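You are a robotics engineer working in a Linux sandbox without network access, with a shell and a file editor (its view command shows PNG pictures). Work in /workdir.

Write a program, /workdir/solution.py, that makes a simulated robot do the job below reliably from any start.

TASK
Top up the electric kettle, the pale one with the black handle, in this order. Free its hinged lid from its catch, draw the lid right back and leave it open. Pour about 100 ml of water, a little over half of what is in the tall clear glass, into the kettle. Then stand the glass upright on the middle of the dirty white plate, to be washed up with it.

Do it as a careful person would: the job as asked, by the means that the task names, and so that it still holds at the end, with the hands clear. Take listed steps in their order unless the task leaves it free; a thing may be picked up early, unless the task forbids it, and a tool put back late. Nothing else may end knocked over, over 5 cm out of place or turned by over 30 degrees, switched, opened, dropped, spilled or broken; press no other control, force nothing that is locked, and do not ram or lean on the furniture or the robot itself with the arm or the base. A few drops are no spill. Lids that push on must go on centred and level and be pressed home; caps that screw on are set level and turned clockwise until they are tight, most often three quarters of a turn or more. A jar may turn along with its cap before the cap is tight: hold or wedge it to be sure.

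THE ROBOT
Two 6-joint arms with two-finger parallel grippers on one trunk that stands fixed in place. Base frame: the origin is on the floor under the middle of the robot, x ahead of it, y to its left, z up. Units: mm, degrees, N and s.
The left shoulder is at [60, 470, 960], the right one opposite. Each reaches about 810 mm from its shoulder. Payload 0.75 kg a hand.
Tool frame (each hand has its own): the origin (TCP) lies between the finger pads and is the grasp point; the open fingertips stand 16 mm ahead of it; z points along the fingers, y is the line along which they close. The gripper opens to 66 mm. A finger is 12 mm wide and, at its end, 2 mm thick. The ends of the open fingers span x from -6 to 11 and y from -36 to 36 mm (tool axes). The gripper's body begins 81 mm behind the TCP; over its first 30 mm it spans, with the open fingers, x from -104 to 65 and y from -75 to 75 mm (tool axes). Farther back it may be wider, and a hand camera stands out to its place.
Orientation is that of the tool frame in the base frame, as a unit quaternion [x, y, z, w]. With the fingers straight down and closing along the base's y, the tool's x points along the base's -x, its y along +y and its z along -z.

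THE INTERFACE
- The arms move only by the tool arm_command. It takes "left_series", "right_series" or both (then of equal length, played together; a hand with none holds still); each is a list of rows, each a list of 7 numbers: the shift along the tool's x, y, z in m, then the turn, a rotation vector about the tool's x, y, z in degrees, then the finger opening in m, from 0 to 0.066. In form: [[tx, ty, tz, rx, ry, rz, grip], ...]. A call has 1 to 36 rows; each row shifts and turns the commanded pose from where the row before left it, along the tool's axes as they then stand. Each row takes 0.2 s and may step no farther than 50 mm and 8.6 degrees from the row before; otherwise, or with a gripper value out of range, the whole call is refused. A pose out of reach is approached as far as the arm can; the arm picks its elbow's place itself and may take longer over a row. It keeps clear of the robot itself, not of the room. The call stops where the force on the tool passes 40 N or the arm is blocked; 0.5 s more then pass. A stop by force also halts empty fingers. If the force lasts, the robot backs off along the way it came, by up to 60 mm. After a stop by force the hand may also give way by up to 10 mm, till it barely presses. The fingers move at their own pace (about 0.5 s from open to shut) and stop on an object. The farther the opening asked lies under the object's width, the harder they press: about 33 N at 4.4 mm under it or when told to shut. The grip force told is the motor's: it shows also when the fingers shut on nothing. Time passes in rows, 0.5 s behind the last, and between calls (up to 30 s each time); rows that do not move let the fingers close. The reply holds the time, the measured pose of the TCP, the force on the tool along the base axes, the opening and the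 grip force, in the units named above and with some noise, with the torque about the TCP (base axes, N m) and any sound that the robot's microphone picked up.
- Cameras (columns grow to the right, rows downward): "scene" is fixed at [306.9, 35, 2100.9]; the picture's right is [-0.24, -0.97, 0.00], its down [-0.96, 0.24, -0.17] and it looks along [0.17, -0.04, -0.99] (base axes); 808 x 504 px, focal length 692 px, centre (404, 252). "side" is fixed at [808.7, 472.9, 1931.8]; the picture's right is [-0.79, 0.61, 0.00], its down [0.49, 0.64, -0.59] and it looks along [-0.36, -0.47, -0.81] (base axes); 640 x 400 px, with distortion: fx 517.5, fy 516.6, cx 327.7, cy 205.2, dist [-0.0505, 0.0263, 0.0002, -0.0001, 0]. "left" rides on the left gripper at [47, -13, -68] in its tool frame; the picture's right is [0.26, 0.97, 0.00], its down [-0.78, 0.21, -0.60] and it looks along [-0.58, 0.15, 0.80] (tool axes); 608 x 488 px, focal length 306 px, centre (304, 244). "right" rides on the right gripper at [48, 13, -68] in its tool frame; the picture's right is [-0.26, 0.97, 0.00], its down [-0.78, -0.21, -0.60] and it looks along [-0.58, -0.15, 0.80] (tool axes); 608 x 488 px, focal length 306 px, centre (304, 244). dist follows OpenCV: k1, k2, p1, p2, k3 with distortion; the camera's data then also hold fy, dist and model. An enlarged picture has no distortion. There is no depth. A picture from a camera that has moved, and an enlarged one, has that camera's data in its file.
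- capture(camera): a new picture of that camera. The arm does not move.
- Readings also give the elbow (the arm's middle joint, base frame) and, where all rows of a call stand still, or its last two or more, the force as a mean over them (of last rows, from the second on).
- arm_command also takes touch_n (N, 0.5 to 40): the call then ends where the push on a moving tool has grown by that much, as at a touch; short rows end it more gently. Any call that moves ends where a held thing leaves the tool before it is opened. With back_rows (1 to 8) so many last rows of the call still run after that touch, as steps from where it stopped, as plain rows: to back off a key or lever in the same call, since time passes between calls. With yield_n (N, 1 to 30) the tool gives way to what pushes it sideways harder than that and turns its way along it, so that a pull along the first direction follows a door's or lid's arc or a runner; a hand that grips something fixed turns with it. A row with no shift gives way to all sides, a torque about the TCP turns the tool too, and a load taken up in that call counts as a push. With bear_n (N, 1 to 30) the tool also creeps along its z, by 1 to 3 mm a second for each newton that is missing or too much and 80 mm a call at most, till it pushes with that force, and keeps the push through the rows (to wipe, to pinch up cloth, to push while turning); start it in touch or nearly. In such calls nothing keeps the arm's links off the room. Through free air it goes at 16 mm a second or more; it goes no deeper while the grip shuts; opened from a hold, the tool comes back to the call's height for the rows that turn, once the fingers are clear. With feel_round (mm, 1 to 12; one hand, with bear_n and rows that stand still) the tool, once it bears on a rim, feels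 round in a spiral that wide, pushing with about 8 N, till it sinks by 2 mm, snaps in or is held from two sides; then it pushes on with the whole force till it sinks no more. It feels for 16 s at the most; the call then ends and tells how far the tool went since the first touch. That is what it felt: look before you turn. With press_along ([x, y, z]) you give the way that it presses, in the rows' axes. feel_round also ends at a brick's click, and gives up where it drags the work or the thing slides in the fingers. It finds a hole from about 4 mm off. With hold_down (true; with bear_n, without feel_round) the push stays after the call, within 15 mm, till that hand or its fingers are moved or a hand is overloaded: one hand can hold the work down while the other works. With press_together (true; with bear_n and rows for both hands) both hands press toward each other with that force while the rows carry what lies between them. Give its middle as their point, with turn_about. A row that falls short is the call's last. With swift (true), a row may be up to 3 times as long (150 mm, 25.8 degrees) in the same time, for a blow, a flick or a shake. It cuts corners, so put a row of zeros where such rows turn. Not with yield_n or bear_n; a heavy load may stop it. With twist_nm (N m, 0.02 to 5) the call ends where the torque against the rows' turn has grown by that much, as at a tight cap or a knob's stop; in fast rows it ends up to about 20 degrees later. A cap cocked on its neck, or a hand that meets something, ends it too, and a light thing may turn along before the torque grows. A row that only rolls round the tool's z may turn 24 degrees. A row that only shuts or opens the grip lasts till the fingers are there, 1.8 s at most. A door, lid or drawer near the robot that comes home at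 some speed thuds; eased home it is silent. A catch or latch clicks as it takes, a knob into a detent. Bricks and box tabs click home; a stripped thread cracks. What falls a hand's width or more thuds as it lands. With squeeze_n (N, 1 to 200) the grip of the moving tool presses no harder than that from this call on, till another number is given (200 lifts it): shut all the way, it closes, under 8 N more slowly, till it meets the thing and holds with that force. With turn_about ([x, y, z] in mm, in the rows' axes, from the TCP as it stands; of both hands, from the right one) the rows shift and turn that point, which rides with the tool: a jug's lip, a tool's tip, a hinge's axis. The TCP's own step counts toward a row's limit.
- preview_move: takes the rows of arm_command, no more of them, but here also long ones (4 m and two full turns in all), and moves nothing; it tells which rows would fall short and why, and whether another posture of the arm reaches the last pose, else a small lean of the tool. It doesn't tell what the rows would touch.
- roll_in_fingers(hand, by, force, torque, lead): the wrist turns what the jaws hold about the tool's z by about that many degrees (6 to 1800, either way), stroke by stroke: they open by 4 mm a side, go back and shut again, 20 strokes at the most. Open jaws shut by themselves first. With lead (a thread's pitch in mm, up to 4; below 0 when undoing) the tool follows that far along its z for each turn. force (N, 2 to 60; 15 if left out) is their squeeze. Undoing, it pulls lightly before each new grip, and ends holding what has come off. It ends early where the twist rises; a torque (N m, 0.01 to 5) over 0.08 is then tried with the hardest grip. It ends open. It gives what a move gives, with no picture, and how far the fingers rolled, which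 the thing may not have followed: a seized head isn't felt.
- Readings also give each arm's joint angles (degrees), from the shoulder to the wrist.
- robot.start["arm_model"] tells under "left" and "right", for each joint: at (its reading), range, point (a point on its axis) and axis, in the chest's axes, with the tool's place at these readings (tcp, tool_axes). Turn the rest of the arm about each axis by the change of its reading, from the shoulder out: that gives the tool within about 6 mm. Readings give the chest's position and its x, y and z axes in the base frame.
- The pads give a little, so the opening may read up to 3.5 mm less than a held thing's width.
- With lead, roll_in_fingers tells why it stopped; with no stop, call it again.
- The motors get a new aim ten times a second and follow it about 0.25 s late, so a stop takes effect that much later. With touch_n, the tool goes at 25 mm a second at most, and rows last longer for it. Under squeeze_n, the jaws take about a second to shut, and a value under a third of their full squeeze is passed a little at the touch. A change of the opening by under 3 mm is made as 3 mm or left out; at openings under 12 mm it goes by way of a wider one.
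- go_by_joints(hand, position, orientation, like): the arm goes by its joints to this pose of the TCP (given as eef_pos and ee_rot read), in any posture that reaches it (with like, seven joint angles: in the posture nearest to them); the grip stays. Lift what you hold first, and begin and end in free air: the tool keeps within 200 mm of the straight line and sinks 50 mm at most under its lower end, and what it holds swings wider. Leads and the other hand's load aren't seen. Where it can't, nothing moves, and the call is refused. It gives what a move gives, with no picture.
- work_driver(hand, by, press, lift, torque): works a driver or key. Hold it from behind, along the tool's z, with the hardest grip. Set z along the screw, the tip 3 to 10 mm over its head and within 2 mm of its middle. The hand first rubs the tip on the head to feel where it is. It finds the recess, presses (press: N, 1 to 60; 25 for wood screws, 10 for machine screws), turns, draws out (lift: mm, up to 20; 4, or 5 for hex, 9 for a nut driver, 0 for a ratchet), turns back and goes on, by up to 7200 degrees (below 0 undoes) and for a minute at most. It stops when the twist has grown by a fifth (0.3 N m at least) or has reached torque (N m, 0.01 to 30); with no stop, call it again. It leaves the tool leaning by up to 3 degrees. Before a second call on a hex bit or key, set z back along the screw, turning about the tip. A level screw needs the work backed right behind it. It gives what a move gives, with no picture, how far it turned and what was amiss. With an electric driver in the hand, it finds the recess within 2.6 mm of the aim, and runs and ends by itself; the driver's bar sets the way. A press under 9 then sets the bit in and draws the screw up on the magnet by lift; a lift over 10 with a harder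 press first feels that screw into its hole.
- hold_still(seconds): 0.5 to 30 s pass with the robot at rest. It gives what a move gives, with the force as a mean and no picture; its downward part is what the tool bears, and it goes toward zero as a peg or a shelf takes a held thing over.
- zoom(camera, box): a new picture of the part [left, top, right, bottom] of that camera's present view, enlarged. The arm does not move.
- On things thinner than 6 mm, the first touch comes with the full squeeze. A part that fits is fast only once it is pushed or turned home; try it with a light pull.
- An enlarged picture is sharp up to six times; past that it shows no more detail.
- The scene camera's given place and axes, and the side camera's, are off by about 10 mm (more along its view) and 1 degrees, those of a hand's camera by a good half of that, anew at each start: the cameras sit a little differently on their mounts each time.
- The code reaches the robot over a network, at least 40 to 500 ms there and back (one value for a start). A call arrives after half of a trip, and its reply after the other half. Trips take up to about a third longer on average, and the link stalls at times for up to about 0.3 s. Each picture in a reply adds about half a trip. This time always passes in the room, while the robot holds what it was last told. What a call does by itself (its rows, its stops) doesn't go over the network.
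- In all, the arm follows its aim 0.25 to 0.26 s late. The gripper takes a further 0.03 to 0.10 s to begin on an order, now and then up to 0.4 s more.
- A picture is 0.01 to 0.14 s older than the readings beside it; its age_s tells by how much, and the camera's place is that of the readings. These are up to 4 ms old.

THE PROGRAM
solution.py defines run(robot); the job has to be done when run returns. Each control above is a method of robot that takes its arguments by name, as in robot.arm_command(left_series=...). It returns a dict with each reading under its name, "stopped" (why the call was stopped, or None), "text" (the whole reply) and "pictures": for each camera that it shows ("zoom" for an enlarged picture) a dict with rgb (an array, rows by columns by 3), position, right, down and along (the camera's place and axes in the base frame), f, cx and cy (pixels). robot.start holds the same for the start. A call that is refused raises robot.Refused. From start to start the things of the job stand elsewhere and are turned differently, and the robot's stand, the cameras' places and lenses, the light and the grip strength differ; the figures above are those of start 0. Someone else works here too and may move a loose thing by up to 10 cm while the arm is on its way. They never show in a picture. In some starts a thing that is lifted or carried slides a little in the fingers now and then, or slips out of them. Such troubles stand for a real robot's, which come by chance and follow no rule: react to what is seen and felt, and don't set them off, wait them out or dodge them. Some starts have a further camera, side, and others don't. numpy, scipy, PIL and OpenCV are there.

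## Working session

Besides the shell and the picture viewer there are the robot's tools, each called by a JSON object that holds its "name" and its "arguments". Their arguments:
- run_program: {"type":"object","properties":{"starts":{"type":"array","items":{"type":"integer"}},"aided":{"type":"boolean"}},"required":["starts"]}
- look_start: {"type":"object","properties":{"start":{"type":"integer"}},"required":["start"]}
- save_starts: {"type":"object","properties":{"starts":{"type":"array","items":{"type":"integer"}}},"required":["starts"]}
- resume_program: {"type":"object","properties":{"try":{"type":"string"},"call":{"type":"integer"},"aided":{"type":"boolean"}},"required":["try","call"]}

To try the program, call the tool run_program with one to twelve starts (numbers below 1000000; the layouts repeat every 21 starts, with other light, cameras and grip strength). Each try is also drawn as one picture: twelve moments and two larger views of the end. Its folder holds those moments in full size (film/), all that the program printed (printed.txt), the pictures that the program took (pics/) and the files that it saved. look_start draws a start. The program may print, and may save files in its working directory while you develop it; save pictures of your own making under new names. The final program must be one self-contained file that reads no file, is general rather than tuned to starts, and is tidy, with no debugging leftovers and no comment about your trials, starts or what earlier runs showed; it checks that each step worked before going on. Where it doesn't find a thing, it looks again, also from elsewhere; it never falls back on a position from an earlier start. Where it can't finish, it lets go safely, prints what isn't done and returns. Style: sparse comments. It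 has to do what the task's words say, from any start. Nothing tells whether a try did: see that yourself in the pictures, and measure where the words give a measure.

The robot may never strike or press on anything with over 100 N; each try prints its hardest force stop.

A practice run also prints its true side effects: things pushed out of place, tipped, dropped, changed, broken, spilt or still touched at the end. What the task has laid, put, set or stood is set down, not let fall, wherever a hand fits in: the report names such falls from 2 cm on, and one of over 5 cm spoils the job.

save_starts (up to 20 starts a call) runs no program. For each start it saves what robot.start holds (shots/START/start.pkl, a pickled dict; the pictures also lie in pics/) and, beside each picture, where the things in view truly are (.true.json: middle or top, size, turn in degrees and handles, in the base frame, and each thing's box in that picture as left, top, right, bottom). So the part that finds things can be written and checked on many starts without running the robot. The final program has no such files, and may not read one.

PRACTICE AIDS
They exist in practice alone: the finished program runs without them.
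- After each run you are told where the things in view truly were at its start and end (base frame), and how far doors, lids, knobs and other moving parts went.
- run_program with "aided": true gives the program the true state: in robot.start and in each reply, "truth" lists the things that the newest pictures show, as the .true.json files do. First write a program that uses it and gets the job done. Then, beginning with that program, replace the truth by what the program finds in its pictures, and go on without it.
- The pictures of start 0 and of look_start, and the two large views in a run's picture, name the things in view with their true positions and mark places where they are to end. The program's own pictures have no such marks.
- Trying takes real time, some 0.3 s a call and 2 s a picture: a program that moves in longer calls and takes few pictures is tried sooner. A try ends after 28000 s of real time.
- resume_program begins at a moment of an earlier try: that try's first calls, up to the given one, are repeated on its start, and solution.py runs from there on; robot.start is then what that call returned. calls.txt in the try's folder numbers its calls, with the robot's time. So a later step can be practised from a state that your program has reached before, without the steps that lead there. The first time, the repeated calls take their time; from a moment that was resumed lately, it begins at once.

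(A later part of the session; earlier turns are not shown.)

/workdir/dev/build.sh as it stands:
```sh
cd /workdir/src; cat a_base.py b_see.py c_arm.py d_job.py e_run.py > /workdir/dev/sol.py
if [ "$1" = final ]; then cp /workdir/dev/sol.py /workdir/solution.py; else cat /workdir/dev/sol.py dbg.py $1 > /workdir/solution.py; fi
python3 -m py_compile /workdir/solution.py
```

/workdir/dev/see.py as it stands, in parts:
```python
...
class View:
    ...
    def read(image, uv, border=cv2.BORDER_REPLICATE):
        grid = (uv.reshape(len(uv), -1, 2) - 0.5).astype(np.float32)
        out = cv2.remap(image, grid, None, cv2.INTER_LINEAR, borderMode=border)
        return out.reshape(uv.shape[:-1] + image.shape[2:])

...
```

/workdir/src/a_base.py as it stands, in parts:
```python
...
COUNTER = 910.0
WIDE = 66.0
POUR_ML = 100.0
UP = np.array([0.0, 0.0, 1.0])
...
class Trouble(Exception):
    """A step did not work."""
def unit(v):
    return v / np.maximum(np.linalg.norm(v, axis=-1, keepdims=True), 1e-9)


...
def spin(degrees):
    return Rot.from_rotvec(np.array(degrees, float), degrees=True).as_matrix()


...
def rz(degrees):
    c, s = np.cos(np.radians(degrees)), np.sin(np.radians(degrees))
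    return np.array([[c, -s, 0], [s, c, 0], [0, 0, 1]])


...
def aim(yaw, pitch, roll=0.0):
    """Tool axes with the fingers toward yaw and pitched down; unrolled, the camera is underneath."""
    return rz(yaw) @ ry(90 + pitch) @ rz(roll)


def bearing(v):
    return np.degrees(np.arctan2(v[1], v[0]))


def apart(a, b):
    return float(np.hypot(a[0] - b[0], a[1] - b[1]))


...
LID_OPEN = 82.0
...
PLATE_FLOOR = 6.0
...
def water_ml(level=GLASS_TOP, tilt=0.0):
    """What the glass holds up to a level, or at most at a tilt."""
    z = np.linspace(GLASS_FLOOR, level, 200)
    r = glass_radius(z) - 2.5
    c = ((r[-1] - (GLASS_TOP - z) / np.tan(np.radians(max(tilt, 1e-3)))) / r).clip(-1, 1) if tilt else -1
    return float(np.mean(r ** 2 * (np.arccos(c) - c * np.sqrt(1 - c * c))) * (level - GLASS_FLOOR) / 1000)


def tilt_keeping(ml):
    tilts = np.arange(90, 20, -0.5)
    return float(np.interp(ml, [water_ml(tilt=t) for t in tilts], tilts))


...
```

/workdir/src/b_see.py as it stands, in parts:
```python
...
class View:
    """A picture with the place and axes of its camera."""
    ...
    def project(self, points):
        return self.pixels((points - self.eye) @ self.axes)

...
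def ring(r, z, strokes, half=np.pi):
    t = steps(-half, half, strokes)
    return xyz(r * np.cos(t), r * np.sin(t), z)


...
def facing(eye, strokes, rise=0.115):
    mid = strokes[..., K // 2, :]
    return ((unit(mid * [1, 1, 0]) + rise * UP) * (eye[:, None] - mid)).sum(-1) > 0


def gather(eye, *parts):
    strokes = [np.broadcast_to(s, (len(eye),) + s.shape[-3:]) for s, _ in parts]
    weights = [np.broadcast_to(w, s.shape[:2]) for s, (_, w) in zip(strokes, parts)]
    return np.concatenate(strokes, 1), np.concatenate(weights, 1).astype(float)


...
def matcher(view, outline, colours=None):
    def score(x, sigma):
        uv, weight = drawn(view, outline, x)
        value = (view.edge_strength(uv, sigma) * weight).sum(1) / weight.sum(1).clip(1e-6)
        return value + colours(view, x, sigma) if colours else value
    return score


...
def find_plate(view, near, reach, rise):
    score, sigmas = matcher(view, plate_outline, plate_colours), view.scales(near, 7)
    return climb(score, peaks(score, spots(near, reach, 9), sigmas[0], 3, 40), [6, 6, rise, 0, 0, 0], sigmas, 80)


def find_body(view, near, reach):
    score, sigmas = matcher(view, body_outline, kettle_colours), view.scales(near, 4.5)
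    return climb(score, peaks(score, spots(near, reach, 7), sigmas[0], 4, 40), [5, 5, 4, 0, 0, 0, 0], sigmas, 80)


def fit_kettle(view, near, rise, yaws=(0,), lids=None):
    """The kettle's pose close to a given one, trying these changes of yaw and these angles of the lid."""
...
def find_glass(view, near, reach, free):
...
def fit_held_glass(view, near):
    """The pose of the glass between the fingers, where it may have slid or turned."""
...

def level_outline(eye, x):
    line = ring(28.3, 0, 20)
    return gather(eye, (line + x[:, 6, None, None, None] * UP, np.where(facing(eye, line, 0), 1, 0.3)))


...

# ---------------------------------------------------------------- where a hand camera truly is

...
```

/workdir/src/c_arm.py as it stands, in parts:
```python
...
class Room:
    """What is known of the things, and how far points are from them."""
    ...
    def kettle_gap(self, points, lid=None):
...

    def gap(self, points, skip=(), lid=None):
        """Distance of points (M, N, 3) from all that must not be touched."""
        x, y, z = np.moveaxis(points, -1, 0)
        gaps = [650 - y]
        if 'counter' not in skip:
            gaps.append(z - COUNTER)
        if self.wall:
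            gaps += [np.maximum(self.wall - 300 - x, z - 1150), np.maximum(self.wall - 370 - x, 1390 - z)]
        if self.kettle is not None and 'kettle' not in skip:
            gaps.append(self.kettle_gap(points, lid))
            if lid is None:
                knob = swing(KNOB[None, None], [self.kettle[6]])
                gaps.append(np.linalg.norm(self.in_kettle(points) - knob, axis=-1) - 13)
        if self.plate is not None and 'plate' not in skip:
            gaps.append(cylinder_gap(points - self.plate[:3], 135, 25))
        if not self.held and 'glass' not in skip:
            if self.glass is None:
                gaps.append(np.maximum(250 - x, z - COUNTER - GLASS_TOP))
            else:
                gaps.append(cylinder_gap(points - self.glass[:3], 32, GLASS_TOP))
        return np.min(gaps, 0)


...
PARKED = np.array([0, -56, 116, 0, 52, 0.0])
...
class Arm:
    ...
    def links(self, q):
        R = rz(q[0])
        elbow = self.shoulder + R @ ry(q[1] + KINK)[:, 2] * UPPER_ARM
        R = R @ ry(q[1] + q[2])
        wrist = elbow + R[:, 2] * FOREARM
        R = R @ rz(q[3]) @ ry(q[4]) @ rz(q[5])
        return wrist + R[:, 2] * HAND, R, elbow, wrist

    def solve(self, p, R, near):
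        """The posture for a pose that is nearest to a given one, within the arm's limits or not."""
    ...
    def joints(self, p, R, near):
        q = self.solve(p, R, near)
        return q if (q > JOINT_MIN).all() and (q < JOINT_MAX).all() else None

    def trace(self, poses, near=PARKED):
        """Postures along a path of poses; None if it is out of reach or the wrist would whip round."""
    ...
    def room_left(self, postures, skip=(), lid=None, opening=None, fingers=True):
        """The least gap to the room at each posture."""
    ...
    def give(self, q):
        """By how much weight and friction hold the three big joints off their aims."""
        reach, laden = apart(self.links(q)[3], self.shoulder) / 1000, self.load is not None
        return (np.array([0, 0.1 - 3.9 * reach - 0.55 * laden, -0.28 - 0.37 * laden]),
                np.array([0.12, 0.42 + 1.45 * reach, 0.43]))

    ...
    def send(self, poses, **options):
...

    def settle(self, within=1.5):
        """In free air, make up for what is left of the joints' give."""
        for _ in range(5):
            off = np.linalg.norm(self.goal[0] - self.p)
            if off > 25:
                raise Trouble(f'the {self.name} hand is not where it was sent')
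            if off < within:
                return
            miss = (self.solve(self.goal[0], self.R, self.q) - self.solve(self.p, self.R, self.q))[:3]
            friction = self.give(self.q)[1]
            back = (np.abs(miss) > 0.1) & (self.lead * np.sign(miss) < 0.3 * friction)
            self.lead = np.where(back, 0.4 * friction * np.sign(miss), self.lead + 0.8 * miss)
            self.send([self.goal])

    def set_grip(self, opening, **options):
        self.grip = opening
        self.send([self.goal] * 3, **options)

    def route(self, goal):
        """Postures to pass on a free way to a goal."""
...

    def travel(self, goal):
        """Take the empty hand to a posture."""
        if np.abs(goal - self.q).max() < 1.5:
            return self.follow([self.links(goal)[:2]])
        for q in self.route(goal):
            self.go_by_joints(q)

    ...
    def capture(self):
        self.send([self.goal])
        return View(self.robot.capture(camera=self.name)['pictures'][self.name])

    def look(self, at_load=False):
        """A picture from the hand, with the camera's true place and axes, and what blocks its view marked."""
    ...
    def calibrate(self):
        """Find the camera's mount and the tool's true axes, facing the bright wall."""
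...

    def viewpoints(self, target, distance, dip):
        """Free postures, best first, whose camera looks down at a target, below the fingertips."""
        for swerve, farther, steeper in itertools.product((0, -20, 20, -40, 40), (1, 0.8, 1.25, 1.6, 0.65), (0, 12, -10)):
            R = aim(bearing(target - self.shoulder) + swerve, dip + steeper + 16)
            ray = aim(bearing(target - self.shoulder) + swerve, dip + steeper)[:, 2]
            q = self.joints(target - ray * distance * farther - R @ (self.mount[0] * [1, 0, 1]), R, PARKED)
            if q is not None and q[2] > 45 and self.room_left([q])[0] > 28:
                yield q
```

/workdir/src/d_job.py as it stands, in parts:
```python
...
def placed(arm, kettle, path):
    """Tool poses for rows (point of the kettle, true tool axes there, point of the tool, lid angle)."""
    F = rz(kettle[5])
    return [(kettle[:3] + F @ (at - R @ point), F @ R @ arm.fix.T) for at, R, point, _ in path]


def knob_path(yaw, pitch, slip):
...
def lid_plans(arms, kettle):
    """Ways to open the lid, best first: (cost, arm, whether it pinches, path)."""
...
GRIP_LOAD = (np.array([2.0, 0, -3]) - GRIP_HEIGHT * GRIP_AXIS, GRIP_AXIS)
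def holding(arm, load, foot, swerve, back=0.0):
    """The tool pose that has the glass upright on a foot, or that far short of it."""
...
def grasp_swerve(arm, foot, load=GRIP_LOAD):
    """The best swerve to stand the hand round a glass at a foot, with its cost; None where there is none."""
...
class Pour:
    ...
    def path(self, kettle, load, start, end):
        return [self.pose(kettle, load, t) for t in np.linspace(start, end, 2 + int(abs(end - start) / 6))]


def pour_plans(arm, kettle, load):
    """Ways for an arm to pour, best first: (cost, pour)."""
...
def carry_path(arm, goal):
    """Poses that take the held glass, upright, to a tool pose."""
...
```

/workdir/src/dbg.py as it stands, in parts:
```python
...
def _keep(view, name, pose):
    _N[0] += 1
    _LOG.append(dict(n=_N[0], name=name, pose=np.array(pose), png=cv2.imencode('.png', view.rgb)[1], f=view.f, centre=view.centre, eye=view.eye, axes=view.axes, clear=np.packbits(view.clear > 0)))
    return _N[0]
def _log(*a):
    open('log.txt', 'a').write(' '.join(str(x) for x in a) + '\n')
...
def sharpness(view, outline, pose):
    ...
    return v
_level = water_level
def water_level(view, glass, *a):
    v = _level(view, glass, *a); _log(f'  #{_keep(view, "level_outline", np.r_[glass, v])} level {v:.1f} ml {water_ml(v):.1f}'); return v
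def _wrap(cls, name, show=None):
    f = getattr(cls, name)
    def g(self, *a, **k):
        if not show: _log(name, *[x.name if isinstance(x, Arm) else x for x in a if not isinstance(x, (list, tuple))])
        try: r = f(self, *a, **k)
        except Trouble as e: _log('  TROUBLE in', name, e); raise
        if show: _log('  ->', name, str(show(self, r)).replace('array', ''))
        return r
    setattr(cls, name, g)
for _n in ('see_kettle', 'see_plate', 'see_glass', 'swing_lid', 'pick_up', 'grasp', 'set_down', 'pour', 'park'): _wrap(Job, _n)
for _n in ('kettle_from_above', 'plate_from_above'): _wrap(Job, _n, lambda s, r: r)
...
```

```bash
cd /workdir; for s in 7 3; do cat runs/014_start$s/log.txt | grep -v "look\|follow\|outline\|above" | sed 's/F \[[^]]*\]//; s/1008.0//' | cut -c1-145 | awk 'NR>12'; done
```

```text
  -> set_grip 30.0
  -> set_grip 65.9
  -> calibrate ('right', ([ 57.1,   8.5, -77.2]), ([-0.2, -0.6,  6.5]))
see_plate
  -> go_by_joints ('right', ([ 16.4, -47.3, 111.9,   0.1,  91.1,  -0.1]), ([ 0.1, -0.9,  0. ]))
see_glass right
  -> go_by_joints ('right', ([ 46.4, -37.4, 119.9,   0.1,  57. ,   0.1]), ([-0.7, -2. , -1. ]))
park right
  -> go_by_joints ('right', ([  0.8, -56. , 116.2,  -0.9,  52.2,   0.8]), ([-0.9,  0.5, -2. ]))
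see_kettle left
  -> go_by_joints ('left', ([-54.2, -16.2,  93.3,   0.1,  61. ,  -0. ]), ([0.1, 0.9, 0.2]))
swing_lid left True
  -> go_by_joints ('left', ([-59.5,  -9.7,  89.7,   7.1,  44.4,  -8.2]), ([-0.5,  2. , -0.7]))
    row [-0.7  1.1  0.5] [-0.   0.1  0.1]  open 65.9 kettle [367.2  36.8]  37.0 0 lid -0.0 q [-59.7  -9.6  89.7   7.4  44.2  -8.4]
  -> settle ('left', ([-59.7,  -9.6,  89.7,   7.4,  44.2,  -8.4]), ([-0.7,  1.1,  0.5]), ([ 0. , -0.1, -0.1]), 'lead', ([-1.2,  8.6, -4.3]))
    row [-0.7  1.   0.7] [-0.   0.1  0.1]  open 65.9 kettle [367.2  36.8]  37.0 0 lid -0.0 q [-59.7  -9.6  89.6   7.4  44.1  -8.4]
    row [ 0.5  3.1 -0.9] [-0.3  0.3 -0.2]  open 65.9 kettle [367.2  36.8]  37.0 0 lid -0.0 q [-59.4  -4.3  91.    8.8  37.4 -10.2]
    row [ 1.2  1.1 -5.4] [-0.2  0.7  0. ]  open 65.9 kettle [367.2  36.8]  37.0 0 lid -0.0 q [-59.5  -3.8  91.    8.7  37.4  -9.9]
    row [ 0.2 -1.6  1.6] [-0.  -0.1  0.1]  open 65.9 kettle [367.2  36.8]  37.0 0 lid -0.0 q [-59.7  -3.7  90.    8.5  37.4  -9.7]
    row [-0.3 -1.1 -4.1] [0.2 0.4 0. ]  open 65.9 kettle [367.2  36.8]  37.0 0 lid -0.0 q [-59.6  -3.7  90.8   8.3  37.2  -9.7]
    row [ 1.3  0.6 -3.9] [-0.2  0.6  0.1]  open 65.9 kettle [367.2  36.8]  37.0 0 lid -0.0 q [-59.5  -3.8  90.8   8.8  37.3 -10. ]
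    row [ 0.5 -0.8  1.2] [ 0.  -0.  -0.1]  open 65.9 kettle [367.2  36.8]  37.0 0 lid -0.0 q [-59.6  -3.8  90.1   8.5  37.5  -9.8]
  -> settle ('left', ([-59.6,  -3.8,  90.1,   8.5,  37.5,  -9.8]), ([ 0.5, -0.8,  1.2]), ([-0. ,  0. ,  0.1]), 'lead', ([-0.5, -4.3, -7.9]))
    row [ 0.1 -1.2  1.6] [ 0.2 -0.1  0. ]  open 65.9 kettle [367.2  36.8]  37.0 0 lid -0.0 q [-59.6  -3.8  90.1   8.2  37.4  -9.6]
    row [ 0.3 -0.7  0.9] [0.1 0.  0.1]  open 65.9 kettle [367.2  36.8]  37.0 0 lid -0.0 q [-60.   -3.9  89.8   9.5  38.  -11.1]
  -> settle ('left', ([-60. ,  -3.9,  89.8,   9.5,  38. , -11.1]), ([ 0.3, -0.7,  0.9]), ([-0.1, -0. , -0.1]), 'lead', ([-1.2, -5.9, -7.7]))
    row [-1.3  1.9 -2.6] [ 0.   0.7 -0.1]  open 65.9 kettle [367.2  36.8]  37.0 0 lid -0.0 q [-59.7  -1.3  90.7   9.7  35.3 -11.6]
    row [-0.1 -0.2 -4.6] [0.  0.9 0. ]  open 65.9 kettle [367.2  36.8]  37.0 0 lid -0.0 q [-59.7  -0.7  90.3   9.7  35.3 -11.6]
    row [ 1.1 -0.9 -0.4] [ 0.1  0.4 -0.2]  open 65.9 kettle [367.2  36.8]  37.0 0 lid -0.0 q [-59.5  -0.7  89.7   9.4  35.2 -11.3]
    row [ 0.6 -0.7 -2.4] [ 0.1  0.6 -0.1]  open 65.9 kettle [367.2  36.8]  37.0 0 lid -0.0 q [-59.6  -0.7  90.    9.3  35.2 -11.3]
    row [ 0.5  0.  -3.1] [ 0.1  0.6 -0.1]  open 65.9 kettle [367.2  36.8]  37.0 0 lid -0.0 q [-59.6  -0.8  90.2   9.3  35.1 -11.3]
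    row [ 0.9  0.4 -1.4] [ 0.   0.3 -0. ]  open 65.9 kettle [367.2  36.8]  37.0 0 lid -0.0 q [-59.6  -0.9  90.2   9.7  35.  -11.4]
  -> settle ('left', ([-59.6,  -0.9,  90.2,   9.7,  35. , -11.4]), ([ 0.9,  0.4, -1.4]), ([-0. , -0.3,  0. ]), 'lead', ([ 0.2, -5.4, -6.1]))
    row [-0.9  1.5  1.1] [ 0.1 -0.1  0.1]  open 65.9 kettle [367.2  36.8]  37.0 0 lid -0.0 q [-59.5   0.9  89.7   9.8  33.2 -11.6]
    row [1.2 0.6 3. ] [-0.  -0.3 -0.1]  open 23.1 kettle [367.2  36.8]  37.0 0 lid 0.0 q [-59.3   1.2  89.    9.7  33.5 -11.6]
  -> set_grip 23.1
    row [1.2 0.6 3. ] [-0.  -0.3 -0.1]  open 23.1 kettle [367.2  36.8]  37.0 0 lid -0.0 q [-59.3   1.2  89.    9.7  33.5 -11.6]
    row [  2.   -0.4 -12.2] [-1.9  0.1  0.3]  open 22.3 kettle [361.2  32.8]  37.0 0 lid 79.6 q [-29.5   7.   93.  -91.4  54.5  17.2]
    row [  2.1  -0.3 -12.1] [-1.8  0.1  0.1]  open 50.1 kettle [361.2  32.8]  37.0 0 lid 82.0 q [-29.5   7.1  93.1 -91.5  54.5  17.2]
  -> set_grip 50.1
    row [-1.   0.  -0.1] [-0.1 -0.3 -0.1]  open 50.1 kettle [361.2  32.8]  37.0 0 lid 82.0 q [-21.7   0.6  99.5 -92.   62.4  17.7]
    row [-1.1  0.1 -0.1] [-0.1 -0.2 -0.2]  open 65.9 kettle [361.2  32.8]  37.0 0 lid 82.0 q [-21.7   0.6  99.6 -92.1  62.5  17.6]
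  -> set_grip 65.9
  -> set_grip 66.0
  -> calibrate ('right', ([ 38.6,  16.4, -63.4]), ([-1.1,  0.1, -1.1]))
see_plate
  -> go_by_joints ('right', ([27.4, -3.4, 78.2,  0. , 80.8,  0. ]), ([-0.8, -1.2,  1.2]))
see_glass right
  -> go_by_joints ('right', ([44.9, 14. , 68.6, -0.1, 57. ,  0. ]), ([-1.5, -2.5,  0.8]))
park right
  REFUSED go_by_joints it found no way there; nothing moved
  -> go_by_joints ('right', ([ 22.4, -20.9,  92.2,   0.1,  54.8,  -0.2]), ([-1. , -0.3, -1. ]))
  REFUSED go_by_joints it found no way there; nothing moved
  -> go_by_joints ('right', ([ 11.6, -38.3, 104. ,  -0.5,  53.9,   0.3]), ([-0.7,  0.5, -1.4]))
  -> go_by_joints ('right', ([  1.4, -55.7, 115.8,  -1.7,  52.5,   1.3]), ([ 0.3,  0.8, -1.3]))
  -> go_by_joints ('right', ([  1.4, -55.7, 115.8,  -1.7,  52.5,   1.3]), ([ 0.3,  0.8, -1.3]))
  -> go_by_joints ('right', ([  1.4, -55.7, 115.8,  -1.7,  52.5,   1.3]), ([ 0.3,  0.8, -1.3]))
see_kettle left
  -> go_by_joints ('left', ([-23.5, -12.3,  89.5,   0.1,  60.6,  -0. ]), ([-0.7,  0.9,  0.2]))
swing_lid left False
  -> go_by_joints ('left', ([-19.5,   6.1,  63.2,  -7.5,  71.3, -76.3]), ([-1. ,  1.3,  1.3]))
    row [-0.8  1.5  1.5] [ 0.4 -0.2  0.2]  open 66.0 kettle [584.3 237.2]  -30.0 0 lid -0.0 q [-19.5   6.1  63.   -7.4  71.4 -76.5]
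    row [-0.8  0.5 -1.1] [-0.2 -0.1  0.2]  open 66.0 kettle [584.3 237.2]  -30.0 0 lid -0.0 q [-19.7   6.4  63.   -7.2  71.7 -76.7]
  -> settle ('left', ([-19.7,   6.4,  63. ,  -7.2,  71.7, -76.7]), ([-0.8,  0.5, -1.1]), ([ 0.2,  0.1, -0.2]), 'lead', ([-0.5, 10.8,  1.7]))
    row [-0.9  0.4 -1.3] [-0.3 -0.2  0.2]  open 66.0 kettle [584.3 237.2]  -30.0 0 lid -0.0 q [-19.7   6.4  63.   -7.2  71.7 -76.7]
    row [-2.3  1.2  0.4] [-0.3 -0.3  0.2]  open 66.0 kettle [584.3 237.2]  -30.0 0 lid -0.0 q [-20.2   9.1  68.1  -7.5  64.2 -76.5]
    row [-0.3 -0.1 -4.7] [-0.8 -0.2  0. ]  open 66.0 kettle [584.3 237.2]  -30.0 0 lid -0.0 q [-20.2   9.7  68.1  -7.5  64.1 -76.5]
    row [ 1.8 -1.8 -0.7] [-0.1  0.   0. ]  open 66.0 kettle [584.3 237.2]  -30.0 0 lid -0.0 q [-20.2  10.   67.2  -7.9  64.2 -76.5]
    row [ 1.4 -0.8 -4.7] [-0.5  0.  -0. ]  open 66.0 kettle [584.3 237.2]  -30.0 0 lid -0.0 q [-20.1  10.   67.7  -7.9  64.  -76.3]
    row [ 1.6 -0.2 -2.4] [-0.   0.1 -0.1]  open 66.0 kettle [584.3 237.2]  -30.0 0 lid -0.0 q [-19.9   9.8  67.9  -8.2  63.8 -76.2]
    row [ 1.   0.9 -0.6] [-0.1 -0.  -0. ]  open 66.0 kettle [584.3 237.2]  -30.0 0 lid -0.0 q [-19.9   9.6  67.9  -8.   63.8 -76.2]
  -> settle ('left', ([-19.9,   9.6,  67.9,  -8. ,  63.8, -76.2]), ([ 1. ,  0.9, -0.6]), ([0.1, 0. , 0. ]), 'lead', ([ 0.5, -6.7, -3. ]))
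    row [0.9 1.1 0.4] [ 0.1 -0.   0.1]  open 66.0 kettle [584.3 237.2]  -30.0 0 lid -0.0 q [-19.9   9.5  67.9  -7.9  63.7 -76.2]
    row [-1.2  0.5 -0.2] [-0.2 -0.   0. ]  open 66.0 kettle [584.3 237.2]  -30.0 0 lid -0.0 q [-21.    8.5  68.9  -5.8  63.6 -79.7]
  -> settle ('left', ([-21. ,   8.5,  68.9,  -5.8,  63.6, -79.7]), ([-1.2,  0.5, -0.2]), ([ 0.2,  0. , -0. ]), 'lead', ([ -1.2, -10. ,   4.3]))
    row [-1.8  0.8 -0.3] [-0.6  0.  -0. ]  open 66.0 kettle [584.3 237.2]  -30.0 0 lid -0.0 q [-21.3  10.8  69.1  -5.7  61.2 -79.8]
    row [-0.9  0.3 -3.2] [-0.8  0.2 -0.1]  open 66.0 kettle [584.3 237.2]  -30.0 0 lid -0.0 q [-21.3  11.2  69.1  -5.7  61.2 -79.8]
    row [ 0.4 -0.2 -1.8] [-0.3 -0.1 -0. ]  open 66.0 kettle [584.3 237.2]  -30.0 0 lid -0.0 q [-21.4  11.2  69.   -5.6  60.8 -79.9]
    row [ 1.4 -0.8  1.5] [ 0.2 -0.1  0. ]  open 66.0 kettle [584.3 237.2]  -30.0 0 lid -0.0 q [-21.4  11.3  68.4  -5.6  60.8 -79.9]
    row [ 1.  -0.5 -0.2] [-0.1 -0.1 -0.1]  open 66.0 kettle [584.3 237.2]  -30.0 0 lid -0.0 q [-21.4  11.3  68.6  -5.6  60.9 -79.9]
    row [ 0.3 -0.  -2.8] [-0.5 -0.1  0. ]  open 66.0 kettle [584.3 237.2]  -30.0 0 lid -0.0 q [-21.4  11.3  69.   -5.6  60.9 -79.9]
  -> settle ('left', ([-21.4,  11.3,  69. ,  -5.6,  60.9, -79.9]), ([ 0.3, -0. , -2.8]), ([ 0.5,  0.1, -0. ]), 'lead', ([-0.8, -6. ,  4.1]))
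    row [-2.6  0.5  2.8] [-0.1 -0.1  0.1]  open 65.9 kettle [584.3 237.2]  -30.0 0 lid -0.0 q [-21.7  13.4  67.4  -5.5  59.9 -80.1]
    row [-1.1  1.   0.9] [0.  0.  0.1]  open 66.0 kettle [588.3 236.2]  -30.0 0 lid 82.0 q [-21.4  10.9  73.2 -20.6  21.5 -67.2]
    row [-0.3  0.3  0.5] [-0.2  0.1  0.1]  open 66.0 kettle [588.3 236.2]  -30.0 0 lid 82.0 q [-20.1  -0.1  84.7 -24.1  21.9 -63.6]
    row [-0.5  0.4  0.2] [-0.2  0.1  0.1]  open 66.0 kettle [588.3 236.2]  -30.0 0 lid 82.0 q [-20.1  -0.2  84.7 -24.2  21.9 -63.6]
  -> set_grip 66.0
```

```bash
cd /workdir; python3 - <<'E'
s=open('src/c_arm.py').read()
a=s.index("    def settle(self"); b=s.index("    def set_grip(")
s=s[:a]+'''    def settle(self, within=3.0):
        """In free air, make up for what is left of the joints' give."""
        for _ in range(4):
            off = np.linalg.norm(self.goal[0] - self.p)
            if off > 25:
                raise Trouble(f'the {self.name} hand is not where it was sent')
            if off < within:
                return
            miss = (self.solve(self.goal[0], self.R, self.q) - self.solve(self.p, self.R, self.q))[:3]
            miss *= np.abs(miss) > [0.08, 0.2, 0.2]
            friction = self.give(self.q)[1]
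            back = (miss != 0) & (self.lead * np.sign(miss) < 0.3 * friction)
            self.lead = np.where(back, 0.5 * friction * np.sign(miss), self.lead + 0.6 * miss)
            self.send([self.goal])

'''+s[b:]
a=s.index("    def viewpoints(self")
s=s[:a]+'''    def viewpoints(self, target, distance, dip):
        """Free postures, best first, whose camera has a clear view down at a target, below the fingertips."""
        for farther, steeper, swerve in itertools.product((1, 0.8, 1.25, 1.6, 0.65), (0, 12, -10), (0, -20, 20, -40, 40)):
            R = aim(bearing(target - self.shoulder) + swerve, dip + steeper + 16)
            eye = target - aim(bearing(target - self.shoulder) + swerve, dip + steeper)[:, 2] * distance * farther
            q = self.joints(eye - R @ (self.mount[0] * [1, 0, 1]), R, PARKED)
            if q is not None and q[2] > 45 and self.room_left([q])[0] > 28 and self.room.in_sight(eye, target):
                yield q

'''
open('src/c_arm.py','w').write(s)

s=open('src/a_base.py').read()
s=s.replace('''    def gap(self, points''','''    def in_sight(self, eye, target):
        if self.kettle is None or apart(target, self.kettle) < 60:
            return True
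        return self.kettle_gap(np.linspace(eye, target, 20)[None]).min() > 22

    def gap(self, points''')
s=s.replace('''        if self.kettle is not None and 'kettle' not in skip:
''','''        if self.kettle is None:
            gaps.append(np.maximum(230 - x, z - COUNTER - 235))
        else:
''')
open('src/a_base.py','w').write(s)

s=open('src/b_see.py').read()
a=s.index("def level_outline"); b=s.index("# ---------------------------------------------------------------- where a hand")
s=s[:a]+'''LEVELS = np.arange(22, 118, 0.25)


def level_outline(eye, x):
    line = ring(30.3, 0, 36)
    return gather(eye, (line, facing(eye, line, 0)))


def level_scores(view, glass):
    """For each height in an upright glass, how well the water's edge fits there."""
    x = np.pad(glass[:3] + LEVELS[:, None] * spin(glass[3:])[:, 2], ((0, 0), (0, 3)))
    return matcher(view, level_outline)(x, 1)


'''+s[b:]
open('src/b_see.py','w').write(s)

s=open('src/d_job.py').read()
s=s.replace('''    F = rz(kettle[5])
    return [(kettle[:3] + F @ (at - R @ point), F @ R @ arm.fix.T) for at, R, point, _ in path]''','''    F = rz(kettle[5])
    # Readings err anew as the wrist swings; pressing the kettle down is safer than lifting it.
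    sink = (kettle[2] - COUNTER + 2) * UP / LID_OPEN
    return [(kettle[:3] - sink * lid + F @ (at - R @ point), F @ R @ arm.fix.T) for at, R, point, lid in path]''')
open('src/d_job.py','w').write(s)

s=open('src/dbg.py').read()
a=s.index("_level = water_level"); b=s.index("def _wrap(")
s=s[:a]+'''_level = level_scores
def level_scores(view, glass):
    r = _level(view, glass); v = LEVELS[r.argmax()]
    _log(f'  #{_keep(view, "level_outline", np.r_[glass[:3] + v * spin(glass[3:])[:, 2], 0, 0, 0])} level {v:.1f} ml {water_ml(v):.1f} score {r.max():.2f}'); _LOG[-1]['glass'] = glass; return r
'''+s[b:]
s=s.replace("('see_kettle', 'see_plate', 'see_glass', 'swing_lid', 'pick_up', 'grasp', 'set_down', 'pour', 'park')","('see_kettle', 'see_plate', 'see_glass', 'swing_lid', 'pick_up', 'grasp', 'set_down', 'pour', 'park', 'take', 'line_up', 'carry', 'recover')")
open('src/dbg.py','w').write(s)
E
cat > src/e_run.py <<'E'


# ---------------------------------------------------------------- the job

class Job:
    def __init__(self, robot):
        self.robot, self.room = robot, Room()
        self.left, self.right = self.arms = [Arm(robot, name, self.room) for name in ('left', 'right')]
        self.shifts = {}                        # by thing: where a hand sees it, less where the scene camera does
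        self.first_level = 0 * LEVELS           # scores for the water's level before any is poured
        self.kept_ml = None                     # in the glass, once some is poured

    def other(self, arm):
        return self.right if arm is self.left else self.left

    # ---- looking

    def overhead(self, point=None, half=None):
        """The scene camera's picture, or an enlarged part of it round a point."""
        whole = View(self.robot.capture(camera='scene')['pictures']['scene'])
        if point is None:
            return whole
        size = np.array(whole.rgb.shape[1::-1])
        span = np.minimum(size / size[1] * half * whole.f / np.linalg.norm(point - whole.eye), size / 2)
        middle = whole.project(point).clip(span, size - span)
        box = [int(v) for v in (*(middle - span), *(middle + span))]
        return View(self.robot.zoom(camera='scene', box=box)['pictures']['zoom'])

    def shift(self, name, size):
        return np.pad(self.shifts.get(name, next(iter(self.shifts.values()), np.zeros(3))), (0, size - 3))

    def kettle_from_above(self):
        """The kettle's pose by the scene camera, or None."""
        near, value = find_body(self.overhead(), np.array([500, 0, COUNTER, 0, 0, 0, 0]), 520)
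        if value < 0.72:
            return None
        view = self.overhead(near[:3] + 130 * UP, 170)
        pose = fit_kettle(view, near, 6, range(0, 360, 5), [0, LID_OPEN])
        pose[:3] += (pose[:3] + 170 * UP - view.eye) * (COUNTER - pose[2]) / (pose[2] + 170 - view.eye[2])
        return pose + self.shift('kettle', 7)

    def plate_from_above(self):
        pose, value = find_plate(self.overhead(), np.array([500, 0, COUNTER, 0, 0, 0]), 560, 0)
        return pose + self.shift('plate', 6) if value > 0.8 else None

    def views_round(self, arm, foot, height, distance, dip):
        """Pictures of a place from a few viewpoints, and then of the places round it; each with its place."""
        if foot is None:
            foot = np.array([500, 150 * arm.side, COUNTER])
        for dx, dy in ((0, 0), (110, 0), (-110, 0), (0, -150), (0, 150), (0, -300), (0, 300)):
            place = foot[:3] + [dx, dy, 0]
            for q in itertools.islice(arm.viewpoints(place + height * UP, distance, dip), 0, 1 if dx or dy else 9, 4):
                try:
                    way = arm.route(q)
                except Trouble:
                    continue
                arm.travel(q, way)
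                yield arm.look(), place

    def learn_shift(self, name, above, pose):
        if above is not None and apart(above, pose) < (30 if self.shifts else 70):
            self.shifts[name] = self.shift(name, 3) + pose[:3] - above[:3]

    def kettle_in(self, view, place, reach):
        """Take the kettle's pose from a hand's picture, if that shows it plainly."""
        known = self.room.kettle
        body, _ = find_body(view, np.r_[place[:3], 0, 0, 0, 0], reach)
        for yaws in ([] if known is None else [known[5] + np.arange(-12, 13, 6)]) + [range(0, 360, 6)]:
            pose = fit_kettle(view, body, 4, yaws, [0, 40, LID_OPEN])
            if sharpness(view, kettle_outline, pose) > 0.16:
                self.room.kettle = pose
                return True
        return False

    def see_kettle(self, arm):
        above = self.kettle_from_above()
        if above is not None:
            self.room.kettle = above
        for view, place in self.views_round(arm, self.room.kettle, 150, 270, 32):
            if self.kettle_in(view, place, 130):
                return self.learn_shift('kettle', above, self.room.kettle)
        raise Trouble('the kettle is not found')

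    def see_plate(self):
        above = self.plate_from_above()
        if above is not None:
            self.room.plate = above
        for view, place in self.views_round(self.right, self.room.plate, 0, 380, 50):
            pose, _ = find_plate(view, np.r_[place, 0, 0, 0], 130, 4)
            if sharpness(view, plate_outline, pose) > 0.25:
                self.room.plate = pose
                return self.learn_shift('plate', above, pose)
        raise Trouble('the plate is not found')

    def could_stand(self, feet):
        return self.room.kettle_gap((feet + 20 * UP)[None])[0] > 12

    def see_glass(self, arm):
        room = self.room
        last = room.glass
        if last is None:
            last = (room.plate[:3] + room.kettle[:3]) / 2 + 28 * unit(room.kettle[:3] - room.plate[:3])
        for view, place in self.views_round(arm, last, 70, 280, 33):
            pose = find_glass(view, np.r_[place, 0, 0, 0], 150, self.could_stand)
            room.glass = pose if sharpness(view, glass_outline, pose) > 0.17 else None
            if room.glass is not None:
                return
        raise Trouble('the glass is not found')

    def park(self, arm):
        arm.travel(PARKED)

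    def survey(self):
        for arm in self.arms:
            arm.calibrate()
        self.room.kettle = self.kettle_from_above()
        if self.room.kettle is None:
            self.see_kettle(self.left)
            self.park(self.left)
        self.see_plate()
        self.see_glass(self.right)
        self.park(self.right)

    # ---- the lid

    def open_lid(self):
        room, arm = self.room, self.left
        self.park(self.right)
        for attempt in range(5):
            self.see_kettle(arm)
            if room.kettle[6] > LID_OPEN - 10:
                return
            plans = lid_plans(self.arms, room.kettle)
            if not plans or attempt == 4:
                break
            _, mover, pinch, parts = plans[attempt % len(plans)]
            if mover is not arm:
                self.park(arm)
                arm = mover
            self.swing_lid(arm, pinch, *parts)
        raise Trouble('the lid could not be opened')

    def swing_lid(self, arm, pinch, way_in, arc, way_out):
        room = self.room

        def follow(path, *pace):
            arm.follow(placed(arm, room.kettle, path), *pace)

        arm.travel(arm.trace(placed(arm, room.kettle, way_in + arc))[0])
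        for station in way_in[:2]:
            follow([station])
            view = arm.look()
            pose = fit_kettle(view, room.kettle, 3)
            if sharpness(view, kettle_outline, pose) < 0.1 or apart(pose, room.kettle) > 20:
                return
            room.kettle = pose
        follow(way_in[1:2])
        arm.settle()
        follow(way_in[2:] + arc[:1], 8)
        if pinch:
            arm.settle()
            arm.set_grip(0, squeeze_n=18)
            arm.send([arm.goal] * 4)
            if not 17 < arm.opening < 30:
                arm.set_grip(WIDE, squeeze_n=200)
                return follow(way_in[::-1])
        follow(arc[1:], 5, 3.5)
        room.kettle[6] = LID_OPEN
        if pinch:
            arm.set_grip(50, squeeze_n=200)
        follow(way_out, 12)
        arm.set_grip(WIDE)

    # ---- the glass

    def see_load(self, arm):
        """Look how the glass sits in the fingers; gives the scores for the water's level."""
        view = arm.look(at_load=True)
        R = arm.R @ arm.fix
        axis = R @ arm.load[1]
        lean = unit(np.cross(UP, axis)) * np.degrees(np.arccos(axis[2].clip(-1, 1)))
        pose = fit_held_glass(view, np.r_[arm.p + R @ arm.load[0], lean])
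        if sharpness(view, glass_outline, pose) < 0.05:
            return 0 * LEVELS
        arm.load = R.T @ (pose[:3] - arm.p), R.T @ spin(pose[3:]) @ UP
        scores = level_scores(view, pose)
        if self.kept_ml is None:
            self.first_level += scores
        return scores

    def take(self, arm):
        """Get the glass into a hand; where that can't reach it, the other stands it nearer first."""
        other = self.other(arm)
        if arm.load is not None:
            return
        if other.load is None and self.room.glass is not None and grasp_swerve(arm, self.room.glass[:3]) is not None:
            self.park(other)
            if self.pick_up(arm):
                return
        if other.load is None:
            self.park(arm)
            self.pick_up(other)
        if other.load is not None:
            self.set_down(other, self.handover_spot())
        self.park(other)
        if not self.pick_up(arm):
            raise Trouble(f'the {arm.name} hand cannot get at the glass')

    def pick_up(self, arm):
        for attempt in range(4):
            self.see_glass(arm)
            way = grasp_swerve(arm, self.room.glass[:3])
            if way is None:
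                return False
            if self.grasp(arm, way[1]):
                return True
        raise Trouble('the glass could not be taken')

    def grasp(self, arm, swerve):
        room = self.room

        def station(back, up=0):
            return holding(arm, GRIP_LOAD, room.glass[:3] + UP * up, swerve, back)

        arm.travel(arm.solve(*station(115, 20), PARKED))
        for back, up, reach in ((115, 20, 21), (66, 4, 6), (40, 0, 3)):
            arm.follow([station(back, up)])
            view = arm.look()
            pose = find_glass(view, room.glass, reach, self.could_stand)
            if sharpness(view, glass_outline, pose) < 0.12:
                arm.follow([station(115, 20)])
                return False
            room.glass = pose
        arm.follow([station(36)])
        arm.settle(2)
        arm.follow([station(0)], 8)
        arm.set_grip(0)
        if arm.opening < 50:
            arm.set_grip(WIDE)
            arm.follow([station(115, 20)], 12)
            return False
        arm.load, room.held = GRIP_LOAD, True
        self.see_load(arm)
        arm.follow([station(0, 50)], 10)
        self.see_load(arm)
        return True

    def carry(self, arm, goal):
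        arm.follow(carry_path(arm, goal), 22, 4)

    def handover_spot(self):
        """A free place on the counter where both hands can get at the glass."""
        room = self.room
        front = min(room.glass[0], room.plate[0] - 30)
        feet = [np.array([x, y, room.glass[2]]) for x in front + np.arange(0, 175, 25) for y in np.arange(-200, 200, 20)]
        ways = []
        for foot in [room.glass[:3]] + feet:
            gap = room.gap((foot + 20 * UP)[None, None], ('glass', 'counter'))[0, 0] - 32
            both = [grasp_swerve(arm, foot) for arm in self.arms] if gap > 20 and foot[0] < room.plate[0] + 140 else [None]
            if None not in both:
                ways.append((both[0][0] + both[1][0] + max(0, 70 - gap) / 15 + apart(foot, room.glass) / 150, foot))
        if not ways:
            raise Trouble('there is no place to hand the glass over')
        return min(ways, key=lambda way: way[0])[1]

    def set_down(self, arm, foot, again=None):
        """Stand the glass on a foot; again gives that place anew, once the glass is over it."""
        room = self.room

        def station(up, back=0):
            return holding(arm, load, foot + UP * up, way[1], back)

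        for attempt in range(3):
            load, way = arm.load, grasp_swerve(arm, foot, arm.load)
            if way is None:
                raise Trouble(f'the {arm.name} hand cannot stand the glass there')
            self.carry(arm, station(50))
            before, foot = foot, again() if again else foot
            if apart(before, foot) < 10:
                break
        self.see_load(arm)
        load = arm.load
        arm.follow([station(16)], 10)
        arm.settle()
        for down in (6, 11, 16, 21):
            arm.follow([station(-down)], 3)
            short = arm.p[2] - arm.goal[0][2]
            if short > 4:
                break
        foot = foot + UP * (short - down)
        arm.load, room.held, room.glass = None, False, np.r_[foot, 0, 0, 0]
        arm.set_grip(WIDE)
        arm.follow([station(0, 45)], 8)
        arm.follow([station(20, 115)])

    # ---- pouring

    def pourer(self):
        """The arm that is to pour."""
        costs = [(plans[0][0] + penalty, arm.name, arm) for arm, penalty in ((self.right, 0), (self.left, 3))
                 for plans in [pour_plans(arm, self.room.kettle, GRIP_LOAD)] if plans]
        if not costs:
            raise Trouble('no hand can pour into the kettle')
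        return min(costs)[2]

    def best_pour(self, arm):
        plans = pour_plans(arm, self.room.kettle, arm.load)
        if not plans:
            raise Trouble(f'the {arm.name} hand cannot pour')
        return plans[0][1]

    def line_up(self, arm):
        """Look at the kettle past the glass, and bring that beside it; gives the way to pour."""
        room = self.room
        for back, up in ((140, 100), (100, 110), (170, 70), (60, 120), (120, 60)):
            p, R = self.best_pour(arm).pose(room.kettle, arm.load, 0)
            try:
                way = carry_path(arm, (p - back * unit(R[:, 2] * [1, 1, 0]) + up * UP, R))
            except Trouble:
                continue
            arm.follow(way, 22, 4)
            self.see_load(arm)
            before = room.kettle
            if not self.kettle_in(arm.look(), before, 110):
                above = self.kettle_from_above()
                room.kettle = before if above is None or apart(above, before) < 25 else above
                continue
            if room.kettle[6] < LID_OPEN - 12:
                raise Trouble('the lid has fallen shut')
            pour = self.best_pour(arm)
            self.carry(arm, pour.pose(room.kettle, arm.load, 0))
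            arm.settle()
            return pour
        raise Trouble('the kettle is not seen past the glass')

    def pour(self, arm, pour, keep_ml):
        """Tip the glass till it keeps that much; gives what it should keep by the tilt reached."""
        def true_tilt():
            arm.look()
            return np.degrees(np.arccos((arm.R @ arm.fix @ arm.load[1])[2]))

        kettle, target = self.room.kettle, tilt_keeping(keep_ml)
        brim = tilt_keeping(self.kept_ml) - 7
        arm.follow(pour.path(kettle, arm.load, 0, brim), 15, 4)
        arm.settle()
        tilt = target - 2 + (brim - true_tilt()).clip(-3, 3)
        arm.follow(pour.path(kettle, arm.load, brim, tilt), 5, 0.7)
        for _ in range(3):
            reached = true_tilt()
            if target - reached < 0.3:
                break
            arm.follow(pour.path(kettle, arm.load, tilt, tilt + min(target - reached, 3)), 5, 0.5)
            tilt += min(target - reached, 3)
        arm.send([arm.goal] * 15)
        reached = true_tilt()
        self.kept_ml = min(self.kept_ml, water_ml(tilt=reached))
        arm.follow(pour.path(kettle, arm.load, tilt, brim), 10, 2.5)
        arm.send([arm.goal] * 5)
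        arm.follow(pour.path(kettle, arm.load, brim, 0), 15, 4)
        print('target', round(target, 1), 'reached', round(reached, 1), 'model', round(self.kept_ml))

    def top_up(self):
        arm = next((arm for arm in self.arms if arm.load is not None), None) or self.pourer()
        self.take(arm)
        pour = self.line_up(arm)
        self.see_load(arm)
        full_ml = water_ml(LEVELS[self.first_level.argmax()])
        self.kept_ml = self.kept_ml or full_ml
        self.pour(arm, pour, full_ml - POUR_ML)
        arm.send([arm.goal] * 8)
        print(arm.name, 'full', round(full_ml), 'seen after', round(water_ml(LEVELS[self.see_load(arm).argmax()])))

    # ---- the plate

    def plate_middle(self):
        above = self.plate_from_above()
        if above is not None:
            self.room.plate = above
        return self.room.plate[:3] + PLATE_FLOOR * UP

    def stand_glass(self):
        self.take(self.right)
        self.set_down(self.right, self.plate_middle(), self.plate_middle)
        self.park(self.right)

    def recover(self):
        pass

    def work(self):
        self.survey()
        self.open_lid()
        self.top_up()
        self.stand_glass()


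def run(robot):
    job = Job(robot)
    try:
        job.work()
    except Trouble as trouble:
        print('Not done:', trouble)
E
python3 - <<'E'
s=open('/workdir/src/c_arm.py').read()
s=s.replace('''    def travel(self, goal):
        """Take the empty hand to a posture."""
        if np.abs(goal - self.q).max() < 1.5:
            return self.follow([self.links(goal)[:2]])
        for q in self.route(goal):
''','''    def travel(self, goal, way=None):
        """Take the empty hand to a posture."""
        if np.abs(goal - self.posture).max() < 1.5:
            return
        for q in way or self.route(goal):
''')
open('/workdir/src/c_arm.py','w').write(s)
E
sh dev/build.sh
```

```text
(no output)
```

{"name": "run_program", "arguments": {"starts": [7,3], "aided": true}}

```text
start 7: the program ran to its end; ended at 24 s after 26 calls; force stops 0; side effects: none; picture: runs/015_start7/film.png
truly, at the start (base frame, mm): kettle lid middle [367.0, 38.0, 1109.0], turned to -0.0 degrees (shut 0.0, open 82.0); tall glass middle [519.0, -167.0, 985.0], turned 144.0 degrees; electric kettle middle [390.0, 54.0, 1008.0], turned 37.0 degrees; plate top [430.0, -370.0, 916.0], turned -90.0 degrees; dinner plate middle [430.0, -370.0, 922.0], turned -90.0 degrees; dial middle [570.0, 570.0, 958.0], turned to 0.0 degrees (shut 0.0, open 355.0); dish brush middle [560.0, -555.0, 930.0], turned -82.0 degrees; kitchen timer middle [570.0, 570.0, 927.0], turned -65.0 degrees; fork middle [625.0, -555.0, 921.0], turned -87.0 degrees; cutlery drawer middle [489.0, -468.0, 774.0], slid to 0.0 (shut 0.0, open 420.0)
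truly, at the end (base frame, mm): kettle lid middle [367.0, 38.0, 1109.0], turned to -0.0 degrees (shut 0.0, open 82.0); tall glass middle [519.0, -167.0, 985.0], turned 144.0 degrees; electric kettle middle [390.0, 54.0, 1008.0], turned 37.0 degrees; plate top [430.0, -370.0, 916.0], turned -90.0 degrees; dinner plate middle [430.0, -370.0, 922.0], turned -90.0 degrees; dial middle [570.0, 570.0, 958.0], turned to 0.0 degrees (shut 0.0, open 355.0); kitchen timer middle [570.0, 570.0, 927.0], turned -65.0 degrees; dish brush middle [560.0, -555.0, 930.0], turned -82.0 degrees
truly, parts that move: kettle lid turns from 0 (shut) to 82 (open) degrees: -0 at the start, -0 to -0 on the way, -0 at the end; dial turns from 0 (shut) to 355 (open) degrees: 0 at the start, 0 to 0 on the way, 0 at the end; cutlery drawer slides from 0 (shut) to 420 (open) mm: 0 at the start, 0 to 0 on the way, 0 at the end
Traceback (most recent call last):
  File "solution.py", line 1454, in run
    try: _run(_Spy(robot))
         ~~~~^^^^^^^^^^^^^
  File "solution.py", line 1364, in run
    job.work()
    ~~~~~~~~^^
  File "solution.py", line 1355, in work
    self.survey()
    ~~~~~~~~~~~^^
  File "solution.py", line 1085, in survey
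    self.see_plate()
    ~~~~~~~~~~~~~~^^
  File "solution.py", line 1404, in g
    try: r = f(self, *a, **k)
             ~^^^^^^^^^^^^^^^
  File "solution.py", line 1053, in see_plate
    for view, place in self.views_round(self.right, self.room.plate, 0, 380, 50):
                       ~~~~~~~~~~~~~~~~^^^^^^^^^^^^^^^^^^^^^^^^^^^^^^^^^^^^^^^^^
  File "solution.py", line 1017, in views_round
    for q in itertools.islice(arm.viewpoints(place + height * UP, distance, dip), 0, 1 if dx or dy else 9, 4):
             ~~~~~~~~~~~~~~~~^^^^^^^^^^^^^^^^^^^^^^^^^^^^^^^^^^^^^^^^^^^^^^^^^^^^^^^^^^^^^^^^^^^^^^^^^^^^^^^^
  File "solution.py", line 806, in viewpoints
    if q is not None and q[2] > 45 and self.room_left([q])[0] > 28 and self.room.in_sight(eye, target):
                                                                       ^^^^^^^^^^^^^^^^^^
AttributeError: 'Room' object has no attribute 'in_sight'

start 3: the program ran to its end; ended at 25 s after 26 calls; force stops 0; side effects: none; picture: runs/015_start3/film.png
truly, at the start (base frame, mm): kettle lid middle [585.0, 238.0, 1109.0], turned to -0.0 degrees (shut 0.0, open 82.0); tall glass middle [559.0, 33.0, 985.0], turned 123.0 degrees; electric kettle middle [609.0, 223.0, 1008.0], turned -30.0 degrees; plate top [580.0, -220.0, 916.0], turned -90.0 degrees; dinner plate middle [580.0, -220.0, 922.0], turned -90.0 degrees
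truly, at the end (base frame, mm): kettle lid middle [585.0, 238.0, 1109.0], turned to -0.0 degrees (shut 0.0, open 82.0); tall glass middle [559.0, 33.0, 985.0], turned 123.0 degrees; electric kettle middle [609.0, 223.0, 1008.0], turned -30.0 degrees; plate top [580.0, -220.0, 916.0], turned -90.0 degrees
truly, parts that move: kettle lid turns from 0 (shut) to 82 (open) degrees: -0 at the start, -0 to -0 on the way, -0 at the end
Traceback (most recent call last):
  File "solution.py", line 1454, in run
    try: _run(_Spy(robot))
         ~~~~^^^^^^^^^^^^^
  File "solution.py", line 1364, in run
    job.work()
    ~~~~~~~~^^
  File "solution.py", line 1355, in work
    self.survey()
    ~~~~~~~~~~~^^
  File "solution.py", line 1085, in survey
    self.see_plate()
    ~~~~~~~~~~~~~~^^
  File "solution.py", line 1404, in g
    try: r = f(self, *a, **k)
             ~^^^^^^^^^^^^^^^
  File "solution.py", line 1053, in see_plate
    for view, place in self.views_round(self.right, self.room.plate, 0, 380, 50):
                       ~~~~~~~~~~~~~~~~^^^^^^^^^^^^^^^^^^^^^^^^^^^^^^^^^^^^^^^^^
  File "solution.py", line 1017, in views_round
    for q in itertools.islice(arm.viewpoints(place + height * UP, distance, dip), 0, 1 if dx or dy else 9, 4):
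             ~~~~~~~~~~~~~~~~^^^^^^^^^^^^^^^^^^^^^^^^^^^^^^^^^^^^^^^^^^^^^^^^^^^^^^^^^^^^^^^^^^^^^^^^^^^^^^^^
  File "solution.py", line 806, in viewpoints
    if q is not None and q[2] > 45 and self.room_left([q])[0] > 28 and self.room.in_sight(eye, target):
                                                                       ^^^^^^^^^^^^^^^^^^
AttributeError: 'Room' object has no attribute 'in_sight'
```

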